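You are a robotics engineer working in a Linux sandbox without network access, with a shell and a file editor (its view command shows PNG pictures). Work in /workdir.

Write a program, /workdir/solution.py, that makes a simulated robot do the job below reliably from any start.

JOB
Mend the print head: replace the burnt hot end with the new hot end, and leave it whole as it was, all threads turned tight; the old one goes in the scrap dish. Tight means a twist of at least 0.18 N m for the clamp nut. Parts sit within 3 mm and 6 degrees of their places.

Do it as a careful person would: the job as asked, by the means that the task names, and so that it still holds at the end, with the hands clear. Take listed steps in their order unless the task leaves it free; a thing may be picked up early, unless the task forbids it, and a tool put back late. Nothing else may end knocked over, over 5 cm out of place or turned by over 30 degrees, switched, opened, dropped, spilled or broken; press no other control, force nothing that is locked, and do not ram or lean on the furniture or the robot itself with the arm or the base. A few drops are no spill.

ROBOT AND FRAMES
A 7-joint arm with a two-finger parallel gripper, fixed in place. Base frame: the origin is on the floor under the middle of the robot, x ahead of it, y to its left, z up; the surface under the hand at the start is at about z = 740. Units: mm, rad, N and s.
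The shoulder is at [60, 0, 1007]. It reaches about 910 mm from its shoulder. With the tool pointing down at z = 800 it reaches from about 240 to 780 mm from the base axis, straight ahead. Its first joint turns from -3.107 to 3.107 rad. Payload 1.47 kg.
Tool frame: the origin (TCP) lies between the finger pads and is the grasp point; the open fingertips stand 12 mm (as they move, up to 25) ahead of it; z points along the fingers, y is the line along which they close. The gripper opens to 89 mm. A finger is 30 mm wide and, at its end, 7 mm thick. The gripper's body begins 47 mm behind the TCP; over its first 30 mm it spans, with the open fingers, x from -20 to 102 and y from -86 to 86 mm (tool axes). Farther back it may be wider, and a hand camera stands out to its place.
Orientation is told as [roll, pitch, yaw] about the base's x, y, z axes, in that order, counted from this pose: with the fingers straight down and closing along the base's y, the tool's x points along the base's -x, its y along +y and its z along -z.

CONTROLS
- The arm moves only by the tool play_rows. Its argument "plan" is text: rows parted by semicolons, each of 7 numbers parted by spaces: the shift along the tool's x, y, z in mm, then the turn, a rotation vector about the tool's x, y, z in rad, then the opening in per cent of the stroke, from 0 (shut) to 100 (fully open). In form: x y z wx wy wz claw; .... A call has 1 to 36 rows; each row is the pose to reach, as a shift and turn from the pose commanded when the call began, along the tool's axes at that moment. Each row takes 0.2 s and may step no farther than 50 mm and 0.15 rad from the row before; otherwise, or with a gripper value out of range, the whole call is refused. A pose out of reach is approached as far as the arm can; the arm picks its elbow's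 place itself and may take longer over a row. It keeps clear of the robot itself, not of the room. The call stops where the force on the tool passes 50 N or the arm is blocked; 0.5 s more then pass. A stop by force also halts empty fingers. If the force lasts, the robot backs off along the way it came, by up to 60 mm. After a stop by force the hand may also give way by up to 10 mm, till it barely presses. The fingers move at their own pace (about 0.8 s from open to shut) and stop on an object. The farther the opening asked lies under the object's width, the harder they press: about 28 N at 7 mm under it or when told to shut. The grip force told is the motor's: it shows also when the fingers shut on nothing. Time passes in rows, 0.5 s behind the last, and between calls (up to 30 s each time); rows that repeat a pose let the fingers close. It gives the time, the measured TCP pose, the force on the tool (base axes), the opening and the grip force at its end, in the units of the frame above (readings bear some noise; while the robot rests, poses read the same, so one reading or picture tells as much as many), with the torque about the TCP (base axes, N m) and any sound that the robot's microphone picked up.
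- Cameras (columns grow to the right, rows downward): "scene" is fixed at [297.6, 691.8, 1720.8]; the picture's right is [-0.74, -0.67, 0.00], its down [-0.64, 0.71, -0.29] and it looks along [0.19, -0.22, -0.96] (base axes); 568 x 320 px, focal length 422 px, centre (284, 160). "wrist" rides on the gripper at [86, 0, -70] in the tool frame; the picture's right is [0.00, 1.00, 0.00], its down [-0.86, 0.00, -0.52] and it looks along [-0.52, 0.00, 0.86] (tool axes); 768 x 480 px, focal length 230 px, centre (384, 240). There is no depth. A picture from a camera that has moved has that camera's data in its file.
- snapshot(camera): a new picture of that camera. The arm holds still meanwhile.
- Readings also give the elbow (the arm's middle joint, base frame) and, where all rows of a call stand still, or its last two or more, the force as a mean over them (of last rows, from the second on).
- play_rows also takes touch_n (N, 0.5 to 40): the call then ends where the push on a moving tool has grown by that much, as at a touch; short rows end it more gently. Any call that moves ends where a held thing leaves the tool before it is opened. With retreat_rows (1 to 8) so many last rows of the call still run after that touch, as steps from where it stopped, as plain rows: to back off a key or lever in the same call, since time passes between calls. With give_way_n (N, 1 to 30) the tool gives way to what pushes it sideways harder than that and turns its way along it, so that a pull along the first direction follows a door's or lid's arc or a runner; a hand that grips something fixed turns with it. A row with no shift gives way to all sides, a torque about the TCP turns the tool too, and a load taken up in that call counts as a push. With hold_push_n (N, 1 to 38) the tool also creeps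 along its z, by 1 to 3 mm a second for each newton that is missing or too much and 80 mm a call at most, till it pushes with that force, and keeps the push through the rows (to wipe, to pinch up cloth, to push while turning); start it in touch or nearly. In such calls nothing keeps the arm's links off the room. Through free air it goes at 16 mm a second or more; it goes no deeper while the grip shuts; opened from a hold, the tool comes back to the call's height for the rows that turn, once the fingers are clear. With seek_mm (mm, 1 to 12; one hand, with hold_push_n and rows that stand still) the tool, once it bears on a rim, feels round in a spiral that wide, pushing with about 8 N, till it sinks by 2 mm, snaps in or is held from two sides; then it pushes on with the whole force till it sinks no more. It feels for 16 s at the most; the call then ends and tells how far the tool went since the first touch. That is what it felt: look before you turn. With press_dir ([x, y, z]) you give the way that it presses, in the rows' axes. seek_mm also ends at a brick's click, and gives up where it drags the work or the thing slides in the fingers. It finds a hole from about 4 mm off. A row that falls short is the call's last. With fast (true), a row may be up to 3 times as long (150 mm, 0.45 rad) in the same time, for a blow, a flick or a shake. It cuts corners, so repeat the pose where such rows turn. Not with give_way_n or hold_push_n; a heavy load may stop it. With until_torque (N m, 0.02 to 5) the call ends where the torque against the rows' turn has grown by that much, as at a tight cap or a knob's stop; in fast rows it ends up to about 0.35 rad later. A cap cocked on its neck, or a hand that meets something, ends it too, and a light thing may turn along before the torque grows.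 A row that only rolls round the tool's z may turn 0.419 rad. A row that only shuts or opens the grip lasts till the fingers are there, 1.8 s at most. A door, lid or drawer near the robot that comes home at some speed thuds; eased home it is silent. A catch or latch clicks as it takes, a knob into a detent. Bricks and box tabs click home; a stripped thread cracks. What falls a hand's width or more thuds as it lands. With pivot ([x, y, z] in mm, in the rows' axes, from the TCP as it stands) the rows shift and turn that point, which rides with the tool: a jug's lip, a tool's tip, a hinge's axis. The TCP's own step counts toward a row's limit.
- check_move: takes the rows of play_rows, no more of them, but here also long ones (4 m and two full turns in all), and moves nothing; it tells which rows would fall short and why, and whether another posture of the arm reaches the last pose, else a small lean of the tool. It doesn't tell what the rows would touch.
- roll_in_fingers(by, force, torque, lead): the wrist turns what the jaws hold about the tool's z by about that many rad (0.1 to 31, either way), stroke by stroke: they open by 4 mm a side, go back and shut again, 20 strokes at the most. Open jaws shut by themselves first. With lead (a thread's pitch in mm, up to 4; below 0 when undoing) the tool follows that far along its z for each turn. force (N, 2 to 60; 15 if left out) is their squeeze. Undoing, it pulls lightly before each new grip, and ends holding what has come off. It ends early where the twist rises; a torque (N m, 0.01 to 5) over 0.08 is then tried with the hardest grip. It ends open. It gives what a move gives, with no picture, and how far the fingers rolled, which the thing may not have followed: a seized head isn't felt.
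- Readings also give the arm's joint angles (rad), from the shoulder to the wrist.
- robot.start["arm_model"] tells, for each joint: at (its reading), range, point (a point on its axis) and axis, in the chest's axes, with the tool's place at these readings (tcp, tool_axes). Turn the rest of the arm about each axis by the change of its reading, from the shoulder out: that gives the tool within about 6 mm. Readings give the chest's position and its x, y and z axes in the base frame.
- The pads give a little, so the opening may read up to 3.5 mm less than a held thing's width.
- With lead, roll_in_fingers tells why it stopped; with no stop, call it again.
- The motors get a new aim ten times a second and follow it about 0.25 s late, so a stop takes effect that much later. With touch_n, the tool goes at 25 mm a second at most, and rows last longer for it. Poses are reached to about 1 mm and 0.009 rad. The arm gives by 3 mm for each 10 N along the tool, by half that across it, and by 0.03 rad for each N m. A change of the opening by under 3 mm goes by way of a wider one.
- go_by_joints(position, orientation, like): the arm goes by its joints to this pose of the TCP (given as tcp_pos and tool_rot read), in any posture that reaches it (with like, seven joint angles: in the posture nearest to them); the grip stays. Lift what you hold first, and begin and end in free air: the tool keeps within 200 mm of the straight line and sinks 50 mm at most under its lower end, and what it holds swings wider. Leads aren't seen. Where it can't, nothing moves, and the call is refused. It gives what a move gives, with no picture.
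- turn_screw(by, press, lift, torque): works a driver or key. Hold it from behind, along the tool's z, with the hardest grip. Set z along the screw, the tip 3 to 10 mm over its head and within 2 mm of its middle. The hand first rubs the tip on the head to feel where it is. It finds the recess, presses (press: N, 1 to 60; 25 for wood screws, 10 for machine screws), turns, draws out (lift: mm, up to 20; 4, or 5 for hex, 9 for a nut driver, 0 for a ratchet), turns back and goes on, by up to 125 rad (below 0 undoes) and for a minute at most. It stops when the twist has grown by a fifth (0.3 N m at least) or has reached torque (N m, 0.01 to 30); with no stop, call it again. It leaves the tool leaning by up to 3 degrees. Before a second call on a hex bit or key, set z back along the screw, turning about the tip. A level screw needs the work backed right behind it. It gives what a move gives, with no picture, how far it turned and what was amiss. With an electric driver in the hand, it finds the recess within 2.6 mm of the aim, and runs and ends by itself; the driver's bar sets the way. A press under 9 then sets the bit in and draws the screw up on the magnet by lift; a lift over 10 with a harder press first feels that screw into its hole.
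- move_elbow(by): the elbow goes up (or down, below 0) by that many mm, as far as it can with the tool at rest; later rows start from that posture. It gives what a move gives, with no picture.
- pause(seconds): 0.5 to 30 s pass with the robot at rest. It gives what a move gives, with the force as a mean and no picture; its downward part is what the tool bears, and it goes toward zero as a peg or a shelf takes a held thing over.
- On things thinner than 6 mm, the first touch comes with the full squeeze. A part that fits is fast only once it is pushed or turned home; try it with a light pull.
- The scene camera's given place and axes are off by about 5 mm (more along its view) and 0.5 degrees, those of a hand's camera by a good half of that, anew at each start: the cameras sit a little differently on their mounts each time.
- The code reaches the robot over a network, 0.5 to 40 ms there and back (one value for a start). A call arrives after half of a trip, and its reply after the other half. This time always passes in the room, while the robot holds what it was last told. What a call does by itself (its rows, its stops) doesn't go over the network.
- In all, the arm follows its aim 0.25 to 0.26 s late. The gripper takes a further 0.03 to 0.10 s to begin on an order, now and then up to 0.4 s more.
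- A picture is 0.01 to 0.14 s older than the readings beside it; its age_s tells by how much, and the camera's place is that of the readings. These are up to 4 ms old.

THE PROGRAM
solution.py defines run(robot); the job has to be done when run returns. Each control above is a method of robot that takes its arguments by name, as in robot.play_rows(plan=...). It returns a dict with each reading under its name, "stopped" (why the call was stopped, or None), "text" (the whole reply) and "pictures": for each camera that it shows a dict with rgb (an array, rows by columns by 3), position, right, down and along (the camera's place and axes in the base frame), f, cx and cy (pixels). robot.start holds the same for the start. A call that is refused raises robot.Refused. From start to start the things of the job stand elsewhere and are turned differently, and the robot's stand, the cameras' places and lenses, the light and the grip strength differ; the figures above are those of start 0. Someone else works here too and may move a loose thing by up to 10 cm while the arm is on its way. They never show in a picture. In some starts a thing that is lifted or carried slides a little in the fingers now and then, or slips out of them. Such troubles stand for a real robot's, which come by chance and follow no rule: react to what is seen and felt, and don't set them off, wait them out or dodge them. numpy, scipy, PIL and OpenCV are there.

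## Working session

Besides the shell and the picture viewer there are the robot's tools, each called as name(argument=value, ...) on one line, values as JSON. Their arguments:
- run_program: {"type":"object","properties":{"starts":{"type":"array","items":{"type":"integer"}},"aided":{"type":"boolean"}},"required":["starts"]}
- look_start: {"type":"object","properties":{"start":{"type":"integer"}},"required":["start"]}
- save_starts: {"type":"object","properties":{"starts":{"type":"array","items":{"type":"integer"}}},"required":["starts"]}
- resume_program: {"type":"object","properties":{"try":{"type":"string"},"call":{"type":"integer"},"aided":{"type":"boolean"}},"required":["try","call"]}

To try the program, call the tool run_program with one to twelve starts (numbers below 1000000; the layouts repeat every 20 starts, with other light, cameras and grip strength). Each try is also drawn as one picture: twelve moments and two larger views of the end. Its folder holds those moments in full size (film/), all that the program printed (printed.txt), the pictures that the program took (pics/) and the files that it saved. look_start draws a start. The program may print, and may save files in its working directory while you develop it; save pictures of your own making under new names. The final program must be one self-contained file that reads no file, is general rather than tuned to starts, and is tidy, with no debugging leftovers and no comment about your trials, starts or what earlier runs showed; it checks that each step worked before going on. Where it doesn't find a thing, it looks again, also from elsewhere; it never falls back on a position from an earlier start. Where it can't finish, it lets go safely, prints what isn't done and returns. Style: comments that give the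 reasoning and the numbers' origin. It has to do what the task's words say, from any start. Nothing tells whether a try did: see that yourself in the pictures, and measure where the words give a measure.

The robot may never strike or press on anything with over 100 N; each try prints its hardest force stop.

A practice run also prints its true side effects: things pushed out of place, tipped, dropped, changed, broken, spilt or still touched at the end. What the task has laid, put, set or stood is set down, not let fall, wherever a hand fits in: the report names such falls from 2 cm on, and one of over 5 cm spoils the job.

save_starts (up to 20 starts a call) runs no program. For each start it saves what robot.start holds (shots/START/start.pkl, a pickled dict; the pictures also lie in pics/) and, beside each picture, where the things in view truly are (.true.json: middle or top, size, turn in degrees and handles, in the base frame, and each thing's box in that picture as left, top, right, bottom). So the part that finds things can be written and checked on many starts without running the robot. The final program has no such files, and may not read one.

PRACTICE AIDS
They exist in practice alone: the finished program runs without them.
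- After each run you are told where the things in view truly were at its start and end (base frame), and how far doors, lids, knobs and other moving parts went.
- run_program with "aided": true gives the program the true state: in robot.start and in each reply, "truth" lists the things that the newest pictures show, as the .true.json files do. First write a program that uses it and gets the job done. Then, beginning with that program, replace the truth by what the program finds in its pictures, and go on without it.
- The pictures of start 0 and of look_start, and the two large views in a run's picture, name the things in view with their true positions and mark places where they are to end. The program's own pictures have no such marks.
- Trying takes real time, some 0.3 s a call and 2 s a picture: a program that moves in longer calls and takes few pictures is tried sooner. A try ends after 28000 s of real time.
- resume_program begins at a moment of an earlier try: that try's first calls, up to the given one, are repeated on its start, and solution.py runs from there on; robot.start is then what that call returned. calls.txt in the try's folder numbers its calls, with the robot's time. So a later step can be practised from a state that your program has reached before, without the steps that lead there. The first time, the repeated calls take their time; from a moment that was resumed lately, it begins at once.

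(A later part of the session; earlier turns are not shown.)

```bash
cd /workdir && cat src/d_vision.py src/e_hand.py
```

```text
# -------------------------------------------------------------------- vision

def finger_reach(opening):
    """How far the fingertips stand ahead of the TCP: they swing on 55 mm links, 12 mm open, 25 at most."""
    return math.sqrt(54.8 ** 2 - (opening / 2 - 9.5) ** 2) - 29.7


def finger_blocks(opening):
    """Both fingers and their links in the tool frame, a little oversize, as things that hide."""
    tip, inner = finger_reach(opening), opening / 2 - 1.2
    blocks = []
    for outer, z0, z1 in ((10, tip - 40, tip + 1.5), (16, tip - 70, tip - 20), (34, tip - 90, tip - 42)):
        for y0, y1 in ((inner, inner + outer), (-inner - outer, -inner)):
            blocks.append(Prism(oblong(-18, 18, y0, y1), z0, z1, None, step=100))
    return blocks


class View:
    """A picture and its camera. `mount` corrects the told camera pose, in the camera's own axes."""

    def __init__(self, picture, mount=np.eye(4), tool=None, opening=None):
        self.rgb = np.asarray(picture['rgb'], np.float32)
        self.told = frame(picture['position'], Rotation.from_matrix(
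            np.array([picture['right'], picture['down'], picture['along']]).T).as_matrix())
        self.pose = self.told @ mount
        self.f = picture['f']
        self.centre = np.array([picture['cx'], picture['cy']]) - 0.5  # as array indices
        self.tool = tool
        self.fingers = [] if tool is None else [(finger_blocks(opening), tool)]
        # The gripper's body fills the lowest eighth of the hand camera's picture.
        self.last_row = len(self.rgb) - 3 if tool is None else 0.87 * len(self.rgb)

    def project(self, points, pose=None):
        p = apply(inverse(self.pose if pose is None else pose), points)
        return self.centre + self.f * p[..., :2] / np.maximum(p[..., 2:], 1.0)

    def on_level(self, pixels, z):
        """Where the rays through these pixels meet the level z."""
        xy = (np.asarray(pixels, float) - self.centre) / self.f
        rays = np.concatenate([xy, np.ones_like(xy[..., :1])], -1) @ self.pose[:3, :3].T
        return self.pose[:3, 3] + rays * (z - self.pose[2, 3]) / np.minimum(rays[..., 2:], -1e-3)

    def sees(self, points, others=()):
        """Which points are in the picture and hidden by neither the fingers nor the other things."""
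        px = self.project(points)
        seen = ((px > 2).all(1) & (px[:, 0] < self.rgb.shape[1] - 3) & (px[:, 1] < self.last_row))
        for model, pose in [*self.fingers, *others]:
            back = inverse(pose)
            local, eye = apply(back, points), apply(back, self.pose[:3, 3])
            for prism in model:
                if prism.solid:
                    seen &= ~prism.hides(local, eye)
        return seen

    def colours(self, pixels):
        px = pixels.astype(np.float32)
        return cv2.remap(self.rgb, px[..., 0], px[..., 1], cv2.INTER_CUBIC,
                         borderMode=cv2.BORDER_REPLICATE).clip(0, 255)


def match_edges(view, model, pose, reach, others=()):
    """Search across each visible model edge, `reach` pixels either way, for a step of its tone.

    Returns the model points, the picture's outward normals there, where along
    those the edges lie, and how far that is from the model (nan: none found).
    """
    eye = apply(inverse(pose), view.pose[:3, 3])
    steps = np.arange(-2 * reach - 4, 2 * reach + 5) * 0.5
    found = [(np.zeros((0, 3)), np.zeros((0, 2)), np.zeros(0), np.zeros(0))]
    for prism in model:
        if prism.tone is None:
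            continue
        points, along, out = prism.edges(eye)
        seen = view.sees(apply(pose, points), [(model, pose), *others])
        if not seen.any():
            continue
        points, along, out = points[seen], along[seen], out[seen]
        px = view.project(apply(pose, points))
        tangent = view.project(apply(pose, points + 0.1 * along)) - px
        tangent /= np.linalg.norm(tangent, axis=1, keepdims=True) + 1e-9
        normal = tangent[:, ::-1] * [1, -1]
        normal *= np.sign(((view.project(apply(pose, points + 0.1 * out)) - px) * normal).sum(1))[:, None]
        line = px[:, None] + steps[:, None] * normal[:, None]
        rgb = sum(view.colours(line + side * tangent[:, None]) for side in (-0.7, 0, 0.7)) / 3
        # The tone picks the edge; the plain colour slope places it, as blur doesn't shift that.
        slope = np.linalg.norm(rgb[:, 2:] - rgb[:, :-2], axis=2)
        before, peak, after = slope[:, 2:-4], slope[:, 3:-3], slope[:, 4:-2]
        tone = TONES[prism.tone](rgb)
        drop = tone[:, 1:-7] - tone[:, 7:-1]
        at = steps[4:-4]
        score = np.where((peak >= before) & (peak >= after) & (peak > 5) & (drop > 0.03),
                         np.minimum(drop, 0.25) * np.exp(-0.5 * (at / reach) ** 2), 0)
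        rows, best = np.arange(len(px)), score.argmax(1)
        b, p, a = before[rows, best], peak[rows, best], after[rows, best]
        offset = at[best] + 0.25 * (a - b) / np.maximum(2 * p - a - b, 1e-6)
        offset[score[rows, best] <= 0] = np.nan
        found.append((points, normal, (px * normal).sum(1) + offset, offset))
    return [np.concatenate(column) for column in zip(*found)]


def agreement(view, model, pose, others=(), within=1.0):
    """The share of the visible model edges that the picture shows within a pixel, and their number."""
    offset = match_edges(view, model, pose, 2, others)[3]
    return float((np.abs(offset) < within).sum() / max(len(offset), 1)), len(offset)


ON_TABLE = (30, 30, 0, 0, 0, 1)  # spreads of x, y, z and the three turns; 0 holds a value fixed
# "Off by about 2.5 mm and 0.3 degrees", says the robot's description of the hand camera.
MOUNT_SPREAD = (3, 3, 3, 0.006, 0.006, 0.006)


def fit(views, model, pose, spread=ON_TABLE, reaches=(8, 5, 3, 2, 2), others=(), calibrate=False):
    """Move a model till its edges lie on those in the views; with calibrate, the camera mount too."""
    spread = np.r_[spread, MOUNT_SPREAD if calibrate else np.zeros(6)].astype(float)
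    free = np.flatnonzero(spread)
    probe = np.tile([0.01, 0.01, 0.01, 1e-4, 1e-4, 1e-4], 2)
    x = np.zeros(12)
    for reach in reaches:
        if calibrate:
            for view in views:
                view.pose = view.told @ nudge(x[6:])
        matches = []
        for view in views:
            points, normal, target, _ = match_edges(view, model, pose @ nudge(x[:6]), reach, others)
            ok = np.isfinite(target)
            matches.append((view, points[ok], normal[ok], target[ok]))

        def misses(x):
            body, mount = pose @ nudge(x[:6]), nudge(x[6:])
            return np.concatenate([
                (view.project(apply(body, points), view.told @ mount if calibrate else None)
                 * normal).sum(1) - target for view, points, normal, target in matches])

        miss = misses(x)
        if len(miss) < 6:
            break
        slopes = np.stack([(misses(x + probe[i] * np.eye(12)[i]) - miss) / probe[i] for i in free], 1)
        step = np.zeros(len(free))
        for width in np.geomspace(reach, max(0.5, reach / 5), 6):
            # Cauchy weights drop stray edges; neighbours err alike, so each counts as one pixel of noise.
            weight = 1 / (1 + ((miss + slopes @ step) / width) ** 2) ** 2
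            step = -np.linalg.solve(slopes.T @ (slopes * weight[:, None]) + np.diag(spread[free] ** -2),
                                    slopes.T @ (weight * miss) + x[free] / spread[free] ** 2)
        x[free] += step
    if calibrate:
        for view in views:
            view.pose = view.told @ nudge(x[6:])
    return pose @ nudge(x[:6])


def level_grid(centre, half, cell, z):
    """Points on the level z round a centre, as rows (y) by columns (x)."""
    ticks = np.arange(-half, half + cell / 2, cell)
    x, y = np.meshgrid(centre[0] + ticks, centre[1] + ticks)
    return np.stack([x, y, np.full_like(x, z)], -1)


def from_above(view, grid, others=()):
    """The picture's colours at a grid's points, and which of the points are seen."""
    coarse = grid[::3, ::3]
    seen = view.sees(coarse.reshape(-1, 3), others).reshape(coarse.shape[:2])
    seen = seen.repeat(3, 0).repeat(3, 1)[:grid.shape[0], :grid.shape[1]]
    return view.colours(view.project(grid)), ndimage.binary_erosion(seen, iterations=2)


def candidates(view, model, z, centre, half, period, others=(), count=5):
    """Likely level poses of a model with its foot at z: where its patches stand out in their tones."""
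    size = max(np.ptp(prism.outline, axis=0).max() for prism in model if prism.tone)
    cell = max(1.0, size / 60, half / 200)
    grid = level_grid(centre, half, cell, z + model[0].top)
    rgb, seen = from_above(view, grid, others)
    if not seen.any():
        return []
    tones = {}
    for name in {prism.tone for prism in model if prism.tone}:
        tone = TONES[name](rgb)
        tones[name] = np.where(seen, tone, np.median(tone[seen])).astype(np.float32)
    n = int((max(np.abs(prism.outline).max() for prism in model) * 1.3 + 10) / cell)
    yaws = np.arange(0, period, 0.2) if period else [0.0]
    scores = np.zeros((len(yaws), *seen.shape), np.float32)
    for score, yaw in zip(scores, yaws):
        for prism in model:
            if prism.tone is None or np.ptp(prism.outline, axis=0).max() < 4 * cell:
                continue
            inside = np.zeros((2 * n + 1, 2 * n + 1), np.uint8)
            corners = prism.outline @ flat(yaw=yaw)[:2, :2].T / cell + n
            cv2.fillConvexPoly(inside, np.round(corners * 16).astype(np.int32), 1, shift=4)
            band = ndimage.binary_dilation(inside, iterations=max(2, round(size / 8 / cell))) & (inside == 0)
            kernel = (inside / inside.sum() - band / band.sum()).astype(np.float32)
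            # The root makes all the patches count, so that one garish patch alone can't win.
            score += np.sqrt(np.maximum(cv2.filter2D(tones[prism.tone], -1, kernel), 0))
    best = np.where(seen, scores.max(0), 0)
    poses = []
    while len(poses) < count and best.max() > 0:
        row, column = np.unravel_index(best.argmax(), best.shape)
        poses.append(flat(*grid[row, column, :2], z, yaws[scores[:, row, column].argmax()]))
        best[np.linalg.norm(grid - grid[row, column], axis=-1) < size / 2] = 0
    return poses


def bare_table(view, grid, seeds):
    """Which grid points the view shows as bare table, and which it sees at all.

    Shade and glare change the table's colour gradually, while things and the
    table's own rim have sharp edges: so it is the smooth region round the seeds.
    """
    rgb = cv2.GaussianBlur(view.rgb, (0, 0), 1.2)
    log = np.log(rgb + 40)
    slope = np.hypot(*np.gradient(log, axis=(0, 1))).max(-1)
    painted = np.max([TONES[name](rgb) - least for name, least in
                      (('teal', 0.03), ('purple', 0.03), ('red', 0.2), ('blue', 0.03))], 0) > 0
    rough = ndimage.binary_dilation((slope > 0.028) | painted | (rgb.max(-1) < 45))
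    px = view.project(grid).astype(np.float32)
    seen = from_above(view, grid)[1]
    smooth = seen & (cv2.remap(rough.astype(np.float32), px[..., 0], px[..., 1], cv2.INTER_LINEAR) < 0.1)
    # Narrow necks are cut, lest the region leak through a weak stretch of an edge.
    labels, _ = ndimage.label(ndimage.binary_opening(smooth, iterations=4))
    votes = np.bincount(labels[seeds], minlength=2)
    votes[0] = 0
    return np.isin(labels, np.flatnonzero(votes > 0.3 * votes.max())), seen


# --------------------------------------------------------------------- motion

STROKE = 88.9  # the gripper's opening at 100 per cent


def tool_pose(position, yaw):
    """The tool with its fingers straight down."""
    return frame(position, flat(yaw=yaw)[:3, :3] @ TOOL_DOWN)


def tool_yaw(pose):
    return math.atan2(-pose[0, 1], pose[1, 1])


class Hand:
    """Moves the tool to poses in the base frame.

    Rows count from the commanded pose, which is never told. It is kept here as
    `aim`, since each reading scatters round it by about half a millimetre.
    """

    def __init__(self, robot):
        self.robot = robot
        self.mount = np.eye(4)
        self.resync(robot.start)
        self.asked = self.opening

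    def read(self, reply):
        self.reply = reply
        self.pose = frame(reply['tcp_pos'],
                          Rotation.from_euler('xyz', reply['tool_rot']).as_matrix() @ TOOL_DOWN)
        self.opening = reply['opening']
        self.force = np.array(reply.get('mean force', reply['contact_force']), float)
        self.joints = np.array(reply['joint angles'], float)
        return reply

    def resync(self, reply):
        """After a call that steers by itself: the aim is the reading plus what the arm gives under load."""
        self.read(reply)
        self.aim, self.doubt = self.pose.copy(), 1.0
        if np.linalg.norm(self.force) > 2:
            self.aim[:3, 3] -= self.force * [0.15, 0.15, 0.3]
        return reply

    def play(self, poses, opening=None, **options):
        """One play_rows call through these poses."""
        self.asked = self.asked if opening is None else opening
        claw = min(100.0, 100 * self.asked / STROKE)
        rows = []
        for pose in poses:
            step = inverse(self.aim) @ pose
            rows.append([*step[:3, 3], *Rotation.from_matrix(step[:3, :3]).as_rotvec(), claw])
        reply = self.robot.play_rows(
            plan='; '.join(' '.join(f'{v:.4f}' for v in row) for row in rows), **options)
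        self.read(reply)
        off = self.pose[:3, 3] - poses[-1][:3, 3]
        loaded = np.linalg.norm(self.force) > 2
        if reply['stopped'] or set(options) - {'touch_n'} or (np.linalg.norm(off) > 3 and not loaded):
            return self.resync(reply)
        way = np.linalg.norm(poses[-1][:3, 3] - self.aim[:3, 3])
        self.aim = poses[-1].copy()
        if not loaded and way > 1:
            # A running mean of free arrivals. `doubt` is the aim's variance over a reading's;
            # it grows with the way, since rows follow the tool's not quite known axes.
            self.doubt += 0.05 + (way / 80) ** 2
            gain = self.doubt / (self.doubt + 1)
            self.doubt *= 1 - gain
            turn = Rotation.from_matrix(self.pose[:3, :3] @ self.aim[:3, :3].T).as_rotvec()
            self.aim[:3, 3] += gain * off
            self.aim[:3, :3] = Rotation.from_rotvec(0.4 * turn).as_matrix() @ self.aim[:3, :3]
        return reply

    def line(self, start, end, step):
        """Poses from start to end, at most step mm and 0.14 rad apart."""
        turn = Rotation.from_matrix(end[:3, :3] @ start[:3, :3].T).as_rotvec()
        shift = end[:3, 3] - start[:3, 3]
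        n = max(1, math.ceil(np.linalg.norm(shift) / step), math.ceil(np.linalg.norm(turn) / 0.14))
        return [frame(start[:3, 3] + shift * k / n,
                      Rotation.from_rotvec(turn * k / n).as_matrix() @ start[:3, :3])
                for k in range(1, n + 1)]

    def follow(self, poses, opening=None, **options):
        for first in range(0, len(poses), 20):
            reply = self.play(poses[first:first + 20], opening, **options)
            if reply['stopped']:
                break
        return reply

    def go(self, target, step=40.0, opening=None, **options):
        return self.follow(self.line(self.aim, target, step) + [target], opening, **options)

    def grip(self, opening):
        return self.play([self.aim], opening)

    def look(self):
        picture = self.robot.snapshot(camera='wrist')['pictures']['wrist']
        return View(picture, self.mount, self.pose, self.opening)
```

```bash
cd /workdir && cat dev/util.py dev/x0.py dev/x1.py dev/t5.py dev/t1.py dev/mont.py; cat solution.py | tail -80
```

```text
import cv2,json,glob,numpy as np,math
def load(run,n):
    d=glob.glob(f'/workdir/runs/{run}*')[0]
    f=glob.glob(f'{d}/pics/{int(n):03d}_wrist.png')[0]
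    p=json.load(open(f[:-3]+'json'))
    for k in('position','right','down','along'): p[k]=np.array(p[k])
    p['rgb']=cv2.imread(f)[...,::-1].copy(); return p
def proj(p,X):
    d=X-p['position']; z=d@p['along']
    return np.stack([p['cx']+p['f']*(d@p['right'])/z,p['cy']+p['f']*(d@p['down'])/z],-1)
def rect(p,c,yaw,z,hw,hh,s,grid=10):
    u,v=np.meshgrid(np.arange(-hw*s,hw*s+1)/s,np.arange(hh*s,-hh*s-1,-1)/s)
    cs,sn=math.cos(yaw),math.sin(yaw)
    X=np.stack([c[0]+cs*u-sn*v,c[1]+sn*u+cs*v,np.full_like(u,z)],-1)
    m=(proj(p,X)-0.5).astype(np.float32)
    im=cv2.remap(p['rgb'],m[...,0],m[...,1],cv2.INTER_CUBIC)[...,::-1].copy()
    if grid:
        for x in range(-hw//grid*grid,hw+1,grid):
            for y in range(-hh//grid*grid,hh+1,grid):
                cv2.drawMarker(im,(int((x+hw)*s),int((hh-y)*s)),(0,255,0) if x or y else (0,0,255),cv2.MARKER_CROSS,5,1)
    return im
def sheet(ims,nc,f='/tmp/m.png'):
    ims=list(ims); h=max(i.shape[0] for i in ims); w=max(i.shape[1] for i in ims)
    ims=[cv2.copyMakeBorder(i,0,h-i.shape[0],0,w-i.shape[1],cv2.BORDER_CONSTANT) for i in ims]
    while len(ims)%nc: ims.append(ims[0]*0)
    cv2.imwrite(f,np.vstack([np.hstack(ims[i:i+nc]) for i in range(0,len(ims),nc)]))
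import types
def src(*names):
    ns={}
    for f in sorted(glob.glob('/workdir/src/*.py')):
        if not names or f.split('/')[-1][0] in names: exec(compile(open(f).read(),f,'exec'),ns)
    return ns
def tool_from(p):
    C=np.eye(4); C[:3,:3]=np.array([p['right'],p['down'],p['along']]).T; C[:3,3]=p['position']
    M=np.eye(4); M[:3,:3]=np.array([[0,1,0],[-0.8567,0,-0.5159],[-0.5159,0,0.8567]]).T; M[:3,3]=[85.8,0,-70.3]
    return C@np.linalg.inv(M)
def draw(S,v,model,pose,others=(),s=3,pad=15,box=None):
    pts,n,t,off=S['match_edges'](v,model,pose,2,others)
    px=v.project(S['apply'](pose,pts)) if len(pts) else v.project(pose[None,:3,3])
    if box: c=v.project(pose[:3,3]+[0,0,10]); lo=(c-box).astype(int).clip(0); hi=lo+2*box
    else: lo=(px.min(0)-pad).astype(int).clip(0); hi=(px.max(0)+pad).astype(int)
    im=cv2.resize(v.rgb[lo[1]:hi[1],lo[0]:hi[0],::-1].astype(np.uint8),None,fx=s,fy=s,interpolation=cv2.INTER_CUBIC)
    for p,o in zip(px,off):
        q=((p-lo+0.5)*s-0.5)
        cv2.circle(im,(int(round(q[0])),int(round(q[1]))),1,(0,255,0) if abs(o)<1 else (0,0,255),-1)
    return im
import builtins
_LOG=open('log.txt','w')
def print(*a): builtins.print(*a,file=_LOG,flush=True)
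np.set_printoptions(precision=2,suppress=True,linewidth=200)
def desc(p): return f'{p[:3,3]} yaw {math.degrees(yaw_of(p)):.1f} tilt {math.degrees(tilt_of(p)):.1f}'
def extra(rep): return ' | '.join(l[:170] for l in rep['text'].split('\n') if not l.startswith(('t:','tcp_pos','tool_rot','contact_force','chest','elbow','joint','grasp','opening','mean','ft_')))
def tru(h,name):
    for t in h.robot.snapshot(camera='wrist').get('truth',[]):
        if any(n in t['name'] for n in name.split(',')): print('   TR',t['name'],t['centre'],t['yaw'],t['tilt'])
def fly(h,p,opening=None,z=850):
    a=h.aim.copy(); a[2,3]=max(a[2,3],z); b=p.copy(); b[2,3]=z
    h.follow(h.line(h.aim,a,25)+h.line(a,b,45)+h.line(b,p,25)+[p],opening)
def take(h,model,pose,turn,tip,width,spread=ON_TABLE):
    def tp(up): return tool_pose(pose[:3,3]+UP*(tip+finger_reach(width)+up),yaw_of(pose)+turn)
    fly(h,tp(25),width+14); pose=fit([h.look()],model,pose,spread)
    h.go(tp(0),8); h.grip(0); v=h.look(); p2=fit([v],model,pose,spread)
    print('take',desc(pose),'->',desc(p2),h.opening,agreement(v,model,p2))
    return inverse(h.pose)@p2
def state(h,tag,seat,held):
    e=inverse(seat)@h.pose@held
    print(f'  {tag} t {h.reply["t"]} err',e[:3,3],f'yaw {math.degrees(yaw_of(e)):.1f} tilt {math.degrees(tilt_of(e)):.1f} F',h.force,'T',h.reply['ft_torque'],extra(h.reply).replace('the force on the tool changed by as much as was asked; the commanded pose now lies on the row\'s line, as far along as the tool got','touch')); return e[2,3]
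def trial(h,model,seat,held,up,offs,spread=(2,2,2,0.02,0.05,0.03),depth=0):
    for dx,dy,da in offs:
        tgt=seat@flat(dx,dy,0,math.radians(da))@inverse(held)
        h.go(raised(tgt,up+5),4)
        v=h.look(); p=fit([v],model,h.pose@held,spread,(4,3,2,2)); print('offset',dx,dy,da,'in hand change',desc(inverse(h.pose@held)@p),np.round(agreement(v,model,p),2))
        h.go(raised(tgt,depth-4),1.5,touch_n=6); z=state(h,'down',seat,held)
        if z>depth+1.5:
            h.play([h.aim]*3,hold_push_n=10,seek_mm=3); state(h,'seek',seat,held)
        if (dx,dy,da)!=offs[-1]: h.go(raised(h.aim,up+4),3); state(h,'up',seat,held)
def run(robot):
    h=Hand(robot); h.mount=MOUNT1; r=math.radians; h.asked=0
    st=flat(522,13,740,r(-128))
    def stand(others=()):
        fly(h,tool_pose(st[:3,3]+90*UP,yaw_of(st)),88.9); v=h.look(); s=fit([v],STAND,st,others=others); print('stand',desc(s),agreement(v,STAND,s,others)); return s
    def show(tag): print(tag,h.reply['t'],h.pose[:3,3],h.reply['tool_rot'],'F',h.force,'T',h.reply['ft_torque'],h.opening,h.joints[6],extra(h.reply))
    for k in range(5):
        h.resync(robot.roll_in_fingers(by=31,force=15,lead=1,torque=0.25)); show('roll'); tru(h,'clamp nut,stand')
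        if h.reply['stopped']: break
    h.asked=h.opening
    st=stand([(BAR,st@flat(0,0,32))])
    held=take(h,NUT,flat(399.6,200.1,740,r(-90)),0,3,26,(9,9,0,0,0,0))
    seat=st@flat(-44,0,40); tgt=seat@inverse(held); fly(h,raised(tgt,25)); h.go(raised(tgt,16),4); state(h,'hover',seat,held)
    h.go(raised(tgt,3),1.5,touch_n=4); z=state(h,'down',seat,held)
    h.play([h.aim]*8,hold_push_n=6); z=state(h,'push',seat,held)
    if z>9: h.play([h.aim]*3,hold_push_n=8,seek_mm=2); state(h,'seek',seat,held)
    tru(h,'clamp nut,stand')
    def spin(a,**kw):
        n=math.ceil(abs(a)/0.41); base=h.aim.copy(); 
        plan='; '.join(f'0 0 0 0 0 {a*k/n:.4f} {100*h.asked/STROKE:.2f}' for k in range(1,n+1))
        h.read(robot.play_rows(plan=plan,**kw))
        if h.reply['stopped']: h.resync(h.reply)
        else: h.aim=base@nudge([0,0,0,0,0,a])
    spin(1.5); show('spin')
    for k in range(8):
        h.grip(35); spin(-3.0); h.go(raised(h.aim,-0.48)); h.grip(0); show('gripped'); spin(3.0); show('spin')
        if k%3==0: tru(h,'clamp nut,stand')
    h.grip(35); spin(-3.0); tru(h,'clamp nut,stand')
    for k in range(5):
        h.resync(robot.roll_in_fingers(by=31,force=15,lead=1,torque=0.25)); show('roll'); tru(h,'clamp nut,stand')
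        if h.reply['stopped']: break
    h.asked=h.opening; h.go(raised(h.aim,40))
    h.go(tool_pose(h.aim[:3,3],r(-128)))
    st=stand([(BAR,st@flat(0,0,32))])
    held=take(h,FAN,flat(400.8,120.1,740,r(-90)),0,2,40)
    seat=st@flat(0,0,40); fly(h,raised(seat@inverse(held),25))
    trial(h,FAN,seat,held,10,[(0,0,0),(1,0,0),(0,1.5,0),(0,0,4),(0,0,0)],ON_TABLE)
    h.play([h.aim]*5,hold_push_n=12); state(h,'push',seat,held)
    h.go(raised(h.pose,0),2); h.grip(50); st=stand([(BAR,st@flat(0,0,32))]); tru(h,'fan,stand')
    held=take(h,COWL,flat(350.1,1.0,740,r(-90)),0,15,56)
    seat=st@flat(0,0,18); fly(h,raised(seat@inverse(held),45),z=860)
    trial(h,COWL,seat,held,38,[(1.5,0,0),(0,1.5,0),(0,0,0)],ON_TABLE)
    h.play([h.aim]*5,hold_push_n=15); state(h,'push',seat,held)
    h.go(raised(h.pose,0),2); h.grip(70); st=stand([(COWL,st@flat(0,0,18))]); tru(h,'fan,stand')
from util import *
import pickle,time,sys
S=src(); globals().update(S)
np.set_printoptions(precision=1,suppress=True,linewidth=150)
out=[]
for i in range(20):
    s=pickle.load(open(f'/workdir/shots/{i}/start.pkl','rb'))
    T={}
    for c in('scene','wrist'):
        for t in json.load(open(f'/workdir/shots/{i}/pics/000_{c}.true.json'))['things']: T[t['name']]=t
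    tool=tool_pose(s['tcp_pos'],0)
    vs=[View(s['pictures']['scene']),View(s['pictures']['wrist'],np.eye(4),tool,s['opening'])]
    line=f'{i:2d}'; t0=time.time()
    for name,model,z,per in(('fan cowl',COWL,758,math.pi),('new hot end',HOT_END,740,2*math.pi),('dish',DISH,740,math.pi)):
        tr=np.array(T[name].get('centre',T[name].get('top'))[:2])
        for v in vs:
            cs=candidates(v,model,z,(560,120),480,per)
            d=[np.linalg.norm(c[:2,3]-tr) for c in cs]; k=int(np.argmin(d))
            p=fit([v],model,cs[k],reaches=(6,4,3,2)); ag=agreement(v,model,p)[0]
            line+=f' | {name[:3]} #{k} {d[k]:3.0f}>{np.linalg.norm(p[:2,3]-tr):3.0f} {wrap(yaw_of(p)-math.radians(T[name]["yaw"]),per)*57.3:4.0f} {ag:.1f}'
    print(line,f'{time.time()-t0:.1f}s',flush=True)
    st=np.array(T['fan cowl']['centre'][:2]); g=level_grid(st,400,4,740); r=np.linalg.norm(g[...,:2]-st,axis=-1)
    free,seen=bare_table(vs[1],g,(r>105)&(r<150)); rgb,_=from_above(vs[1],g)
    im=rgb[...,::-1].astype(np.uint8).copy(); im[~seen]//=3; im[free]=im[free]//2+np.array([0,110,0],np.uint8)
    out.append(cv2.resize(im[::-1],None,fx=1.6,fy=1.6))
sheet(out,5)
from util import *
S=src(); globals().update(S)
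np.set_printoptions(precision=3,suppress=True,linewidth=150)
def V(run,n,op,m=np.eye(4)):
    p=load(run,n); return View(p,m,tool_from(p),op)
vs=[V('009',n,88.8) for n in (164,166,169,171,174,176,179,181)]
def dimfit(vs,mk,d0,pose,cal=False,spread=ON_TABLE,it=4,others=()):
    from scipy.optimize import least_squares
    d=np.array(d0,float)
    for _ in range(it):
        m=mk(d); pose=fit(vs,m,pose,spread,calibrate=cal,others=others)
        # residual as a function of dims: nearest sample on the perturbed model
        ms=[]
        for v in vs:
            for k,pr in enumerate(m):
                if pr.tone is None: continue
                mm=[q if q is pr else types.SimpleNamespace(tone=None,solid=q.solid,hides=q.hides) for q in m]
                P,n,t,o=match_edges(v,mm,pose,2,others); ok=np.isfinite(o)
                idx=[np.argmin(np.linalg.norm(pr.points-p,axis=1)) for p in P[ok]]
                ms.append((v,k,np.array(idx,int),n[ok],t[ok]))
        J=[]
        for i in range(len(d)):
            m2=mk(d+1e-4*np.eye(len(d))[i]); 
            if any(len(a.points)!=len(b.points) for a,b in zip(m,m2)): m2=mk(d-1e-4*np.eye(len(d))[i]); sg=-1
            else: sg=1
            J.append([sg*(b.points-a.points)/1e-4 for a,b in zip(m,m2)])
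        sp=np.array(spread,float)+1e-7
        def res(x):
            dd=x[12:]; b=pose@nudge(x[:6]); r=[]
            for v,k,idx,n,t in ms:
                P=(m[k].points+sum(dd[i]*J[i][k] for i in range(len(d))))[idx]
                r.append((v.project(apply(b,P),v.pose@nudge(x[6:12]))*n).sum(1)-t)
            return np.concatenate(r+[x[:6]/sp*0.1,x[6:12]/(np.array(MOUNT_SPREAD)*(1 if cal else 1e-6))*0.1,dd*0.05])
        r=least_squares(res,np.zeros(12+len(d)),loss='cauchy',f_scale=0.3,x_scale='jac')
        d+=r.x[12:]; pose=pose@nudge(r.x[:6])
    print('dims',d,'pose',pose[:3,3],math.degrees(yaw_of(pose)),'rms',np.median(np.abs(r.fun))*1.48)
    return d,pose
def mk(d): return [Prism(oblong(-d[0],d[0],d[1],d[2]), d[3], 18, 'dark', step=3),
         Prism([(0, d[4]), (d[5], d[6]), (-d[5], d[6])], d[3], d[3], 'yellow', mark=True),
         Prism(centred(170, 120), 0, d[3], 'steel', mark=True, step=5),
         *[Prism(circle(d[7], x), 18, d[8], 'light', mark=True, solid=True) for x in (-d[9], d[9])]]
if __name__=='__main__':
    d,pose=dimfit(vs,mk,[72,-35,45,12,-57,10.5,-40,8,32,44],flat(526.4,12.6,740,math.radians(-126)),True)
    pose=fit(vs,mk(d),pose,calibrate=True)
    mount=inverse(vs[0].told)@vs[0].pose; print(mount[:3,3],Rotation.from_matrix(mount[:3,:3]).as_rotvec()); np.save('mount1.npy',mount)
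    for v in vs:
        p=fit([v],mk(d),pose); print(p[:3,3],round(math.degrees(yaw_of(p)),2),agreement(v,mk(d),p))
    sheet([draw(S,vs[i],mk(d),pose,s=2) for i in (1,3,5)],3)
import sys,cv2,numpy as np,glob
# mont.py run idxs(comma; index among wrist pics, or a:b) crop(x0,y0,x1,y1|-) scale ncol
run,idx,crop,sc,nc=sys.argv[1:6]; sc=float(sc); nc=int(nc)
d=glob.glob(f'/workdir/runs/{run}*')[0]
fs=sorted(glob.glob(d+'/pics/*_wrist.png'))
if ':' in idx:
    a,b=idx.split(':'); sel=list(range(len(fs)))[int(a or 0):int(b) if b else None]
else: sel=[int(i)%len(fs) for i in idx.split(',')]
ims=[]
for i in sel:
    m=cv2.imread(fs[i])
    if crop!='-':
        x0,y0,x1,y1=map(int,crop.split(',')); m=m[y0:y1,x0:x1]
    m=cv2.resize(m,None,fx=sc,fy=sc,interpolation=cv2.INTER_CUBIC if sc>1 else cv2.INTER_AREA)
    cv2.putText(m,f'{i}/{fs[i].split("/")[-1][:3]}',(4,16),0,0.55,(0,0,255),2); ims.append(m)
while len(ims)%nc: ims.append(ims[0]*0)
cv2.imwrite('/tmp/m.png',np.vstack([np.hstack(ims[i:i+nc]) for i in range(0,len(ims),nc)]))

    def look(self):
        picture = self.robot.snapshot(camera='wrist')['pictures']['wrist']
        return View(picture, self.mount, self.pose, self.opening)

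MOUNT1=np.array( [[0.999999, -0.00136, 0.000546, -1.14812], [0.001358, 0.999991, 0.004084, -2.335918], [-0.000552, -0.004083, 0.999992, 0.651012], [0.0, 0.0, 0.0, 1.0]] )
import builtins
_LOG=open('log.txt','w')
def print(*a): builtins.print(*a,file=_LOG,flush=True)
np.set_printoptions(precision=2,suppress=True,linewidth=200)
def desc(p): return f'{p[:3,3]} yaw {math.degrees(yaw_of(p)):.1f} tilt {math.degrees(tilt_of(p)):.1f}'
def extra(rep): return ' | '.join(l[:170] for l in rep['text'].split('\n') if not l.startswith(('t:','tcp_pos','tool_rot','contact_force','chest','elbow','joint','grasp','opening','mean','ft_')))
def tru(h,name):
    for t in h.robot.snapshot(camera='wrist').get('truth',[]):
        if any(n in t['name'] for n in name.split(',')): print('   TR',t['name'],t['centre'],t['yaw'],t['tilt'])
def fly(h,p,opening=None,z=850):
    a=h.aim.copy(); a[2,3]=max(a[2,3],z); b=p.copy(); b[2,3]=z
    h.follow(h.line(h.aim,a,25)+h.line(a,b,45)+h.line(b,p,25)+[p],opening)
def take(h,model,pose,turn,tip,width,spread=ON_TABLE):
    def tp(up): return tool_pose(pose[:3,3]+UP*(tip+finger_reach(width)+up),yaw_of(pose)+turn)
    fly(h,tp(25),width+14); pose=fit([h.look()],model,pose,spread)
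    h.go(tp(0),8); h.grip(0); v=h.look(); p2=fit([v],model,pose,spread)
    print('take',desc(pose),'->',desc(p2),h.opening,agreement(v,model,p2))
    return inverse(h.pose)@p2
def state(h,tag,seat,held):
    e=inverse(seat)@h.pose@held
    print(f'  {tag} t {h.reply["t"]} err',e[:3,3],f'yaw {math.degrees(yaw_of(e)):.1f} tilt {math.degrees(tilt_of(e)):.1f} F',h.force,'T',h.reply['ft_torque'],extra(h.reply).replace('the force on the tool changed by as much as was asked; the commanded pose now lies on the row\'s line, as far along as the tool got','touch')); return e[2,3]
def trial(h,model,seat,held,up,offs,spread=(2,2,2,0.02,0.05,0.03),depth=0):
    for dx,dy,da in offs:
        tgt=seat@flat(dx,dy,0,math.radians(da))@inverse(held)
        h.go(raised(tgt,up+5),4)
        v=h.look(); p=fit([v],model,h.pose@held,spread,(4,3,2,2)); print('offset',dx,dy,da,'in hand change',desc(inverse(h.pose@held)@p),np.round(agreement(v,model,p),2))
        h.go(raised(tgt,depth-4),1.5,touch_n=6); z=state(h,'down',seat,held)
        if z>depth+1.5:
            h.play([h.aim]*3,hold_push_n=10,seek_mm=3); state(h,'seek',seat,held)
        if (dx,dy,da)!=offs[-1]: h.go(raised(h.aim,up+4),3); state(h,'up',seat,held)
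def run(robot):
    h=Hand(robot); h.mount=MOUNT1; r=math.radians; h.asked=0
    st=flat(522,13,740,r(-128))
    def stand(others=()):
        fly(h,tool_pose(st[:3,3]+90*UP,yaw_of(st)),88.9); v=h.look(); s=fit([v],STAND,st,others=others); print('stand',desc(s),agreement(v,STAND,s,others)); return s
    def show(tag): print(tag,h.reply['t'],h.pose[:3,3],h.reply['tool_rot'],'F',h.force,'T',h.reply['ft_torque'],h.opening,h.joints[6],extra(h.reply))
    for k in range(5):
        h.resync(robot.roll_in_fingers(by=31,force=15,lead=1,torque=0.25)); show('roll'); tru(h,'clamp nut,stand')
        if h.reply['stopped']: break
    h.asked=h.opening
    st=stand([(BAR,st@flat(0,0,32))])
    held=take(h,NUT,flat(399.6,200.1,740,r(-90)),0,3,26,(9,9,0,0,0,0))
    seat=st@flat(-44,0,40); tgt=seat@inverse(held); fly(h,raised(tgt,25)); h.go(raised(tgt,16),4); state(h,'hover',seat,held)
    h.go(raised(tgt,3),1.5,touch_n=4); z=state(h,'down',seat,held)
    h.play([h.aim]*8,hold_push_n=6); z=state(h,'push',seat,held)
    if z>9: h.play([h.aim]*3,hold_push_n=8,seek_mm=2); state(h,'seek',seat,held)
    tru(h,'clamp nut,stand')
    def spin(a,**kw):
        n=math.ceil(abs(a)/0.41); base=h.aim.copy(); 
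        plan='; '.join(f'0 0 0 0 0 {a*k/n:.4f} {100*h.asked/STROKE:.2f}' for k in range(1,n+1))
        h.read(robot.play_rows(plan=plan,**kw))
        if h.reply['stopped']: h.resync(h.reply)
        else: h.aim=base@nudge([0,0,0,0,0,a])
    spin(1.5); show('spin')
    for k in range(8):
        h.grip(35); spin(-3.0); h.go(raised(h.aim,-0.48)); h.grip(0); show('gripped'); spin(3.0); show('spin')
        if k%3==0: tru(h,'clamp nut,stand')
    h.grip(35); spin(-3.0); tru(h,'clamp nut,stand')
    for k in range(5):
        h.resync(robot.roll_in_fingers(by=31,force=15,lead=1,torque=0.25)); show('roll'); tru(h,'clamp nut,stand')
        if h.reply['stopped']: break
    h.asked=h.opening; h.go(raised(h.aim,40))
    h.go(tool_pose(h.aim[:3,3],r(-128)))
    st=stand([(BAR,st@flat(0,0,32))])
    held=take(h,FAN,flat(400.8,120.1,740,r(-90)),0,2,40)
    seat=st@flat(0,0,40); fly(h,raised(seat@inverse(held),25))
    trial(h,FAN,seat,held,10,[(0,0,0),(1,0,0),(0,1.5,0),(0,0,4),(0,0,0)],ON_TABLE)
    h.play([h.aim]*5,hold_push_n=12); state(h,'push',seat,held)
    h.go(raised(h.pose,0),2); h.grip(50); st=stand([(BAR,st@flat(0,0,32))]); tru(h,'fan,stand')
    held=take(h,COWL,flat(350.1,1.0,740,r(-90)),0,15,56)
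    seat=st@flat(0,0,18); fly(h,raised(seat@inverse(held),45),z=860)
    trial(h,COWL,seat,held,38,[(1.5,0,0),(0,1.5,0),(0,0,0)],ON_TABLE)
    h.play([h.aim]*5,hold_push_n=15); state(h,'push',seat,held)
    h.go(raised(h.pose,0),2); h.grip(70); st=stand([(COWL,st@flat(0,0,18))]); tru(h,'fan,stand')
```

View /workdir/start0/pics/000_wrist.png

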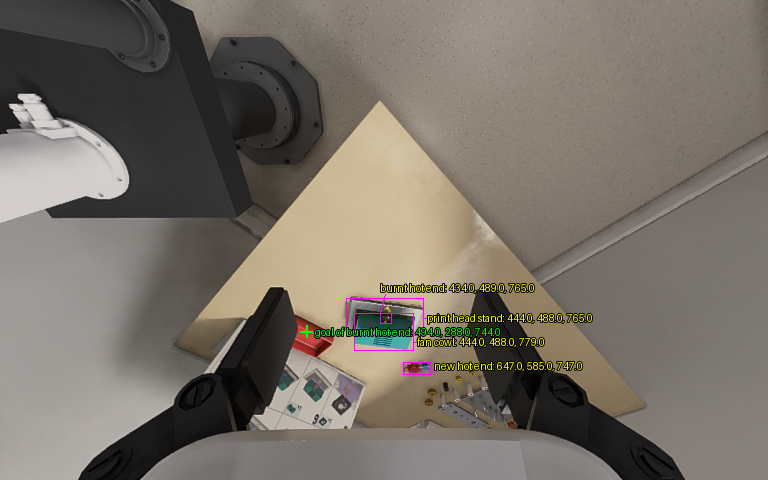

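```bash
cd /workdir && cat tl.py; python3 tl.py | head -40; nproc; free -g | head -2; ls runs/012_start1; cat runs/012_start1/log.txt | head -70
```

```text
import json,pickle,sys
for i in range(20):
    s=pickle.load(open(f'shots/{i}/start.pkl','rb'))
    print('==',i,s['tcp_pos'],s['tool_rot'],s['joint angles'],'open',s['opening'],'chest',s['chest position'], 'f',s['pictures']['scene']['f'],s['pictures']['wrist']['f'],s['pictures']['scene']['rgb'].shape,s['pictures']['wrist']['rgb'].shape, s['pictures']['scene']['position'])
    d={}
    for c in ('scene','wrist'):
        for t in json.load(open(f'shots/{i}/pics/000_{c}.true.json'))['things']:
            d.setdefault(t['name'],[t,''])[1]+=c[0]
    for n,(t,w) in d.items():
        if n in('cooling fan','clamp bar','fan cowl'):continue
        print('   ',n,w,t.get('centre',t.get('top')),t['size'],t.get('yaw'),t.get('tilt'))
== 0 [66.7, 488.8, 1064.0] [0.0, 0.0, 0.0] [1.555, 0.033, 0.002, 1.724, 0.0, 1.384, -1.585] open 88.8 chest [-0.0, -0.0, 1006.9] f 421.7 230.4 (320, 568, 3) (480, 768, 3) [ 297.6  691.8 1720.8]
    print head stand sw [444.0, 488.0, 765.0] [170.0, 120.0, 51.0] -101.0 0
    new hot end sw [647.0, 585.0, 747.0] [30.0, 79.0, 14.0] -164.0 0
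    burnt hot end sw [434.0, 489.0, 765.0] [30.0, 79.0, 14.0] -101.0 0
    dish sw [494.0, 288.0, 744.0] [119.0, 79.0] -131.0 None
== 1 [527.6, -10.9, 1039.7] [0.0, 0.0, 0.0] [1.658, -0.581, -1.346, 1.843, -0.567, 1.463, -2.719] open 88.7 chest [0.0, -0.1, 1006.9] f 439.6 230.4 (320, 568, 3) (480, 768, 3) [ 183.2  230.9 2015. ]
    print head stand sw [527.0, 13.0, 765.0] [170.0, 120.0, 51.0] -126.0 0
    new hot end sw [529.0, 304.0, 747.0] [30.0, 79.0, 14.0] -122.0 0
    burnt hot end sw [519.0, 19.0, 765.0] [30.0, 79.0, 14.0] -126.0 0
    dish sw [687.0, -32.0, 744.0] [119.0, 79.0] -87.0 None
    scrap dish sw [687.0, -32.0, 754.0] [125.0, 85.0, 28.0] -87.0 0
    print head leaflet sw [855.0, 56.0, 873.0] [420.0, 193.0, 265.0] -89.0 0
== 2 [456.2, 64.6, 1049.3] [0.0, 0.0, 0.0] [1.525, -0.668, -1.021, 2.042, -0.559, 1.503, -2.482] open 88.8 chest [-0.1, -0.1, 1007.0] f 439.6 230.4 (320, 568, 3) (480, 768, 3) [ 441.6   47.  1704.9]
    print head stand sw [602.0, -74.0, 765.0] [170.0, 120.0, 51.0] -99.0 0
    new hot end sw [536.0, 239.0, 747.0] [30.0, 79.0, 14.0] 75.0 0
    burnt hot end sw [593.0, -72.0, 765.0] [30.0, 79.0, 14.0] -99.0 0
    dish sw [791.0, -44.0, 744.0] [119.0, 79.0] -88.0 None
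== 3 [476.8, -235.2, 1048.1] [0.0, 0.0, 0.0] [-0.496, -0.003, -0.017, 1.812, 0.0, 1.333, 2.628] open 88.5 chest [-0.1, -0.0, 1007.0] f 439.6 230.4 (320, 568, 3) (480, 768, 3) [ 285.7   97.1 1621.7]
    print head stand sw [636.0, 58.0, 765.0] [170.0, 120.0, 51.0] -98.0 0
    new hot end sw [464.0, -37.0, 747.0] [30.0, 79.0, 14.0] -103.0 0
    burnt hot end sw [626.0, 59.0, 765.0] [30.0, 79.0, 14.0] -98.0 0
    dish sw [570.0, -187.0, 744.0] [119.0, 79.0] -102.0 None
    scrap dish sw [570.0, -187.0, 754.0] [125.0, 85.0, 28.0] -102.0 0
== 4 [393.2, 125.4, 1063.0] [0.0, 0.0, 0.0] [1.267, -0.579, -0.682, 2.155, -0.354, 1.464, -2.431] open 88.7 chest [-0.2, 0.2, 1007.1] f 421.9 230.4 (320, 568, 3) (480, 768, 3) [ 291.3  584.9 1655.3]
    print head stand sw [463.0, 393.0, 765.0] [170.0, 120.0, 51.0] -56.0 0
    new hot end sw [507.0, 563.0, 747.0] [30.0, 79.0, 14.0] 129.0 0
    burnt hot end sw [455.0, 387.0, 765.0] [30.0, 79.0, 14.0] -56.0 0
    dish sw [651.0, 273.0, 744.0] [119.0, 79.0] -70.0 None
    scrap dish sw [651.0, 273.0, 754.0] [125.0, 85.0, 28.0] -70.0 0
== 5 [367.4, 135.0, 1008.2] [0.0, 0.0, 0.0] [1.091, -0.581, -0.55, 2.367, -0.302, 1.297, -2.44] open 88.7 chest [-0.0, 0.0, 1007.1] f 412.0 230.4 (320, 568, 3) (480, 768, 3) [ 442.4  160.7 1669.3]
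    print head stand sw [720.0, 237.0, 765.0] [170.0, 120.0, 51.0] -86.0 0
    new hot end sw [625.0, 385.0, 747.0] [30.0, 79.0, 14.0] -169.0 0
    burnt hot end sw [710.0, 237.0, 765.0] [30.0, 79.0, 14.0] -86.0 0
    dish sw [641.0, 9.0, 744.0] [119.0, 79.0] -74.0 None
    scrap dish sw [641.0, 9.0, 754.0] [125.0, 85.0, 28.0] -74.0 0
== 6 [486.4, -187.8, 1036.0] [0.0, 0.0, 0.0] [-0.445, -0.045, 0.03, 1.894, 0.002, 1.293, 2.726] open 88.7 chest [0.1, 0.0, 1007.1] f 287.9 230.4 (320, 568, 3) (480, 768, 3) [ 502.3   85.1 1706.5]
    print head stand sw [573.0, 46.0, 765.0] [170.0, 120.0, 51.0] -65.0 0
    new hot end sw [726.0, 319.0, 747.0] [30.0, 79.0, 14.0] 171.0 0
    burnt hot end sw [564.0, 42.0, 765.0] [30.0, 79.0, 14.0] -65.0 0
    dish sw [747.0, -16.0, 744.0] [119.0, 79.0] -103.0 None
2
               total        used        free      shared  buff/cache   available
Mem:               3           0           3           0           0           3
calls.txt
film
film.png
log.txt
pics
printed.txt
solution.py
roll 960.9 [498.7 -21.  807. ] [-0.003, -0.023, -2.897] F [-0.02 -0.03  0.19] T [0.04, -0.01, -0.05] 5.6 -0.265 fingers rolled: 3.84 | strokes: 2 | stopped: the grip shut on nothing
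   TR print head stand [522.0, 13.0, 765.0] -127.0 0
   TR clamp nut [449.0, -94.0, 747.0] 65.0 0
   TR clamp nut [400.0, 200.0, 747.0] 86.0 0
stand [521.    13.12 740.  ] yaw -126.9 tilt 0.0 (0.9114391143911439, 271)
take [399.77 199.98 740.  ] yaw -90.0 tilt 0.0 -> [398.2  200.06 740.  ] yaw -90.0 tilt 0.0 25.9 (0.9772727272727273, 44)
  hover t 973.0 err [-0.19 -0.11 15.7 ] yaw 0.2 tilt 0.0 F [ 0.4  0.  -0.6] T [0.01, 0.04, 0.0] 
  down t 975.3 err [-0.48 -0.71  5.8 ] yaw 0.2 tilt 0.0 F [-0.5  0.   0.3] T [0.0, -0.03, -0.05] stopped in row 9: touch
  push t 977.4 err [-0.49 -0.63  5.8 ] yaw 0.2 tilt 0.1 F [-4.17  0.27  5.86] T [-0.02, 0.05, -0.03] 
   TR print head stand [521.0, 14.0, 765.0] -127.0 0
   TR clamp nut [449.0, -94.0, 747.0] 65.0 0
   TR clamp nut [548.0, 49.0, 793.0] 49.0 0
spin 978.9 [547.3  49.4 814.7] [0.0, -0.005, 2.567] F [-3.4  1.4  4.8] T [0.01, -0.01, 0.0] 25.9 0.658 
gripped 984.4 [548.7  48.  812.7] [0.0, 0.0, -0.717] F [1.33 0.37 0.34] T [0.01, -0.04, -0.02] 26.3 -2.194 
spin 986.5 [546.8  49.3 812. ] [0.0, -0.009, 2.562] F [-3.7  1.3  1.7] T [-0.06, 0.06, -0.01] 26.3 0.656 
   TR print head stand [521.0, 14.0, 765.0] -127.0 0
   TR clamp nut [449.0, -94.0, 747.0] 65.0 0
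   TR clamp nut [548.0, 49.0, 792.0] 151.0 0
gripped 992.1 [548.9  47.7 811.6] [0.002, 0.0, -0.717] F [ 1.11  1.27 -0.19] T [0.05, -0.05, 0.01] 25.0 -2.196 
spin 994.2 [546.8  49.6 811. ] [0.0, -0.007, 2.569] F [-2.3  3.  -0.4] T [0.05, -0.01, -0.03] 25.0 0.651 
gripped 999.2 [548.1  48.4 811.3] [0.004, 0.005, -0.717] F [0.77 0.78 0.14] T [0.02, -0.02, -0.02] 25.7 -2.199 
spin 1001.3 [547.4  49.1 810.9] [-0.005, -0.007, 2.564] F [-0.7  2.9  0.4] T [0.05, 0.04, 0.01] 25.7 0.649 
gripped 1007.0 [547.6  49.1 811. ] [0.005, 0.003, -0.717] F [ 1.82  1.48 -0.2 ] T [0.03, -0.05, -0.02] 26.1 -2.201 
spin 1009.2 [548.   48.4 810.5] [-0.006, 0.0, 2.559] F [ 4.1  2.4 -0.4] T [-0.07, 0.03, 0.02] 26.1 0.656 
   TR print head stand [521.0, 14.0, 765.0] -127.0 0
   TR clamp nut [449.0, -94.0, 747.0] 65.0 0
   TR clamp nut [548.0, 49.0, 791.0] -6.0 0
gripped 1014.6 [548.4  48.2 810.5] [0.002, 0.002, -0.718] F [ 1.49  1.16 -0.07] T [0.0, -0.02, 0.0] 25.6 -2.196 
spin 1016.7 [547.2  49.2 810.1] [-0.005, -0.003, 2.562] F [-1.9  4.1  2. ] T [0.01, -0.01, 0.02] 25.6 0.653 
gripped 1022.3 [548.1  48.6 809.9] [0.0, 0.0, -0.712] F [ 0.67  0.83 -0.12] T [0.01, -0.02, 0.0] 25.1 -2.197 
spin 1024.4 [547.4  49.  809.4] [0.0, 0.0, 2.566] F [-0.9  3.1  1.5] T [-0.03, 0.0, 0.0] 25.1 0.656 
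gripped 1029.6 [547.8  48.6 809.3] [0.003, 0.004, -0.717] F [ 0.75  0.7  -0.05] T [-0.03, -0.08, 0.0] 25.6 -2.197 
spin 1031.7 [547.4  48.9 808.6] [-0.003, 0.0, 2.566] F [-0.1  1.2 -0.3] T [0.01, -0.01, -0.03] 25.6 0.651 
   TR print head stand [521.0, 14.0, 765.0] -127.0 0
   TR clamp nut [449.0, -94.0, 747.0] 65.0 0
   TR clamp nut [548.0, 49.0, 789.0] -162.0 0
gripped 1036.9 [547.6  48.6 809.4] [0.002, 0.0, -0.717] F [0.93 0.36 0.42] T [0.09, -0.01, -0.01] 25.9 -2.194 
spin 1039.0 [547.6  48.9 808.9] [-0.005, -0.004, 2.56] F [0.2 3.3 0.1] T [0.02, -0.01, 0.04] 25.9 0.649 
   TR print head stand [521.0, 14.0, 765.0] -127.0 0
   TR clamp nut [449.0, -94.0, 747.0] 65.0 0
   TR clamp nut [548.0, 49.0, 789.0] 26.0 0
roll 1090.2 [548.   48.7 806.5] [-0.002, -0.01, 2.848] F [ 0.1  -0.08 -0.12] T [-0.01, -0.02, 0.0] 37.9 0.38 fingers rolled: 12.636 | strokes: 6 | stopped: the twist at the wrist rose to the torque asked for
   TR print head stand [521.0, 14.0, 765.0] -127.0 0
   TR clamp nut [449.0, -94.0, 747.0] 65.0 0
   TR clamp nut [548.0, 49.0, 787.0] -2.0 0
stand [520.97  13.29 740.  ] yaw -126.7 tilt 0.0 (0.9040590405904059, 271)
take [400.7  119.98 740.  ] yaw -89.6 tilt 0.0 -> [399.43 120.04 740.  ] yaw -89.4 tilt 0.0 40.2 (0.9014084507042254, 71)
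offset 0 0 0 in hand change [0.77 0.05 0.  ] yaw -0.1 tilt 0.0 [ 0.76 70.  ]
  down t 1108.3 err [-0.07  0.76 -0.2 ] yaw 0.1 tilt 0.1 F [0.6 0.2 0.1] T [0.0, 0.02, 0.0] stopped in row 14: touch
offset 1 0 0 in hand change [0.57 0.06 0.  ] yaw -0.3 tilt 0.0 [ 0.89 70.  ]
  down t 1113.4 err [ 0.79  0.22 -0.2 ] yaw 0.1 tilt 0.1 F [ 0.4 -0.6  0. ] T [0.01, -0.01, -0.03] stopped in row 14: touch
  up t 1115.1 err [ 0.89 -0.02 13.8 ] yaw 0.1 tilt 0.1 F [-0.3  0.4 -0.3] T [-0.01, 0.01, -0.03] 
offset 0 1.5 0 in hand change [0.69 0.16 0.  ] yaw -0.3 tilt 0.0 [ 0.9 70. ]
  down t 1119.3 err [ 0.19  1.03 -0.2 ] yaw 0.1 tilt 0.1 F [-0.5  0.4  0.5] T [0.04, -0.02, 0.01] stopped in row 13: touch
  up t 1121.0 err [ 0.27  1.64 14.5 ] yaw 0.1 tilt 0.1 F [-1.6  0.1 -0.2] T [0.01, 0.02, -0.03] 
offset 0 0 4 in hand change [ 0.56 -0.27  0.  ] yaw -0.1 tilt 0.0 [ 0.83 71.  ]
  down t 1124.1 err [-0.73  0.47  7.9 ] yaw 3.9 tilt 0.3 F [-0.2  0.7  0.1] T [0.02, 0.03, 0.03] stopped in row 8: touch
  seek t 1141.2 err [-7.67  4.02  7.6 ] yaw 1.2 tilt 0.7 F [0.08 0.66 7.73] T [0.19, 0.06, 0.0] the tool went since the first touch: [6.2, 2.6, 0.0]
  up t 1143.0 err [-5.15  4.03 17.8 ] yaw 0.2 tilt 0.3 F [ 0.5 -0.1 -0.2] T [-0.02, 0.0, 0.0] 
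offset 0 0 0 in hand change [0.52 0.03 0.  ] yaw -0.2 tilt 0.0 [ 0.79 70.  ]
  down t 1146.2 err [ 1.02 -0.68  7.9 ] yaw -0.8 tilt 0.3 F [ 0.7 -0.6  0.5] T [0.0, 0.02, 0.02] stopped in row 6: touch
  seek t 1163.9 err [ 0.12 -0.77 -0.1 ] yaw 0.1 tilt 0.5 F [0.12 0.65 7.34] T [-0.05, -0.16, -0.03] the tool went since the first touch: [-0.4, 1.0, 0.0]
  push t 1165.5 err [ 0.12 -0.77 -0.1 ] yaw 0.1 tilt 0.5 F [-3.11 -3.09 11.54] T [-0.05, -0.17, -0.05] 
stand [519.83  13.57 740.  ] yaw -126.9 tilt 0.0 (0.9114391143911439, 271)
   TR print head stand [520.0, 14.0, 765.0] -127.0 0
   TR cooling fan [520.0, 14.0, 785.0] -127.0 0
   TR fan cowl [351.0, 1.0, 761.0] -90.0 0
take [350.29   1.08 740.  ] yaw -89.9 tilt 0.0 -> [350.87   0.42 740.  ] yaw -90.0 tilt 0.0 55.7 (1.0, 123)
offset 1.5 0 0 in hand change [0.2  0.25 0.  ] yaw 0.1 tilt 0.0 [  0.98 124.  ]
  down t 1186.5 err [-0.08  0.18 -0.1 ] yaw 0.1 tilt 0.1 F [ 2.5  1.4 -1. ] T [-0.03, -0.17, -0.01] heard: snap | stopped in row 12: touchException ignored on flushing sys.stdout:
BrokenPipeError: [Errno 32] Broken pipe
```

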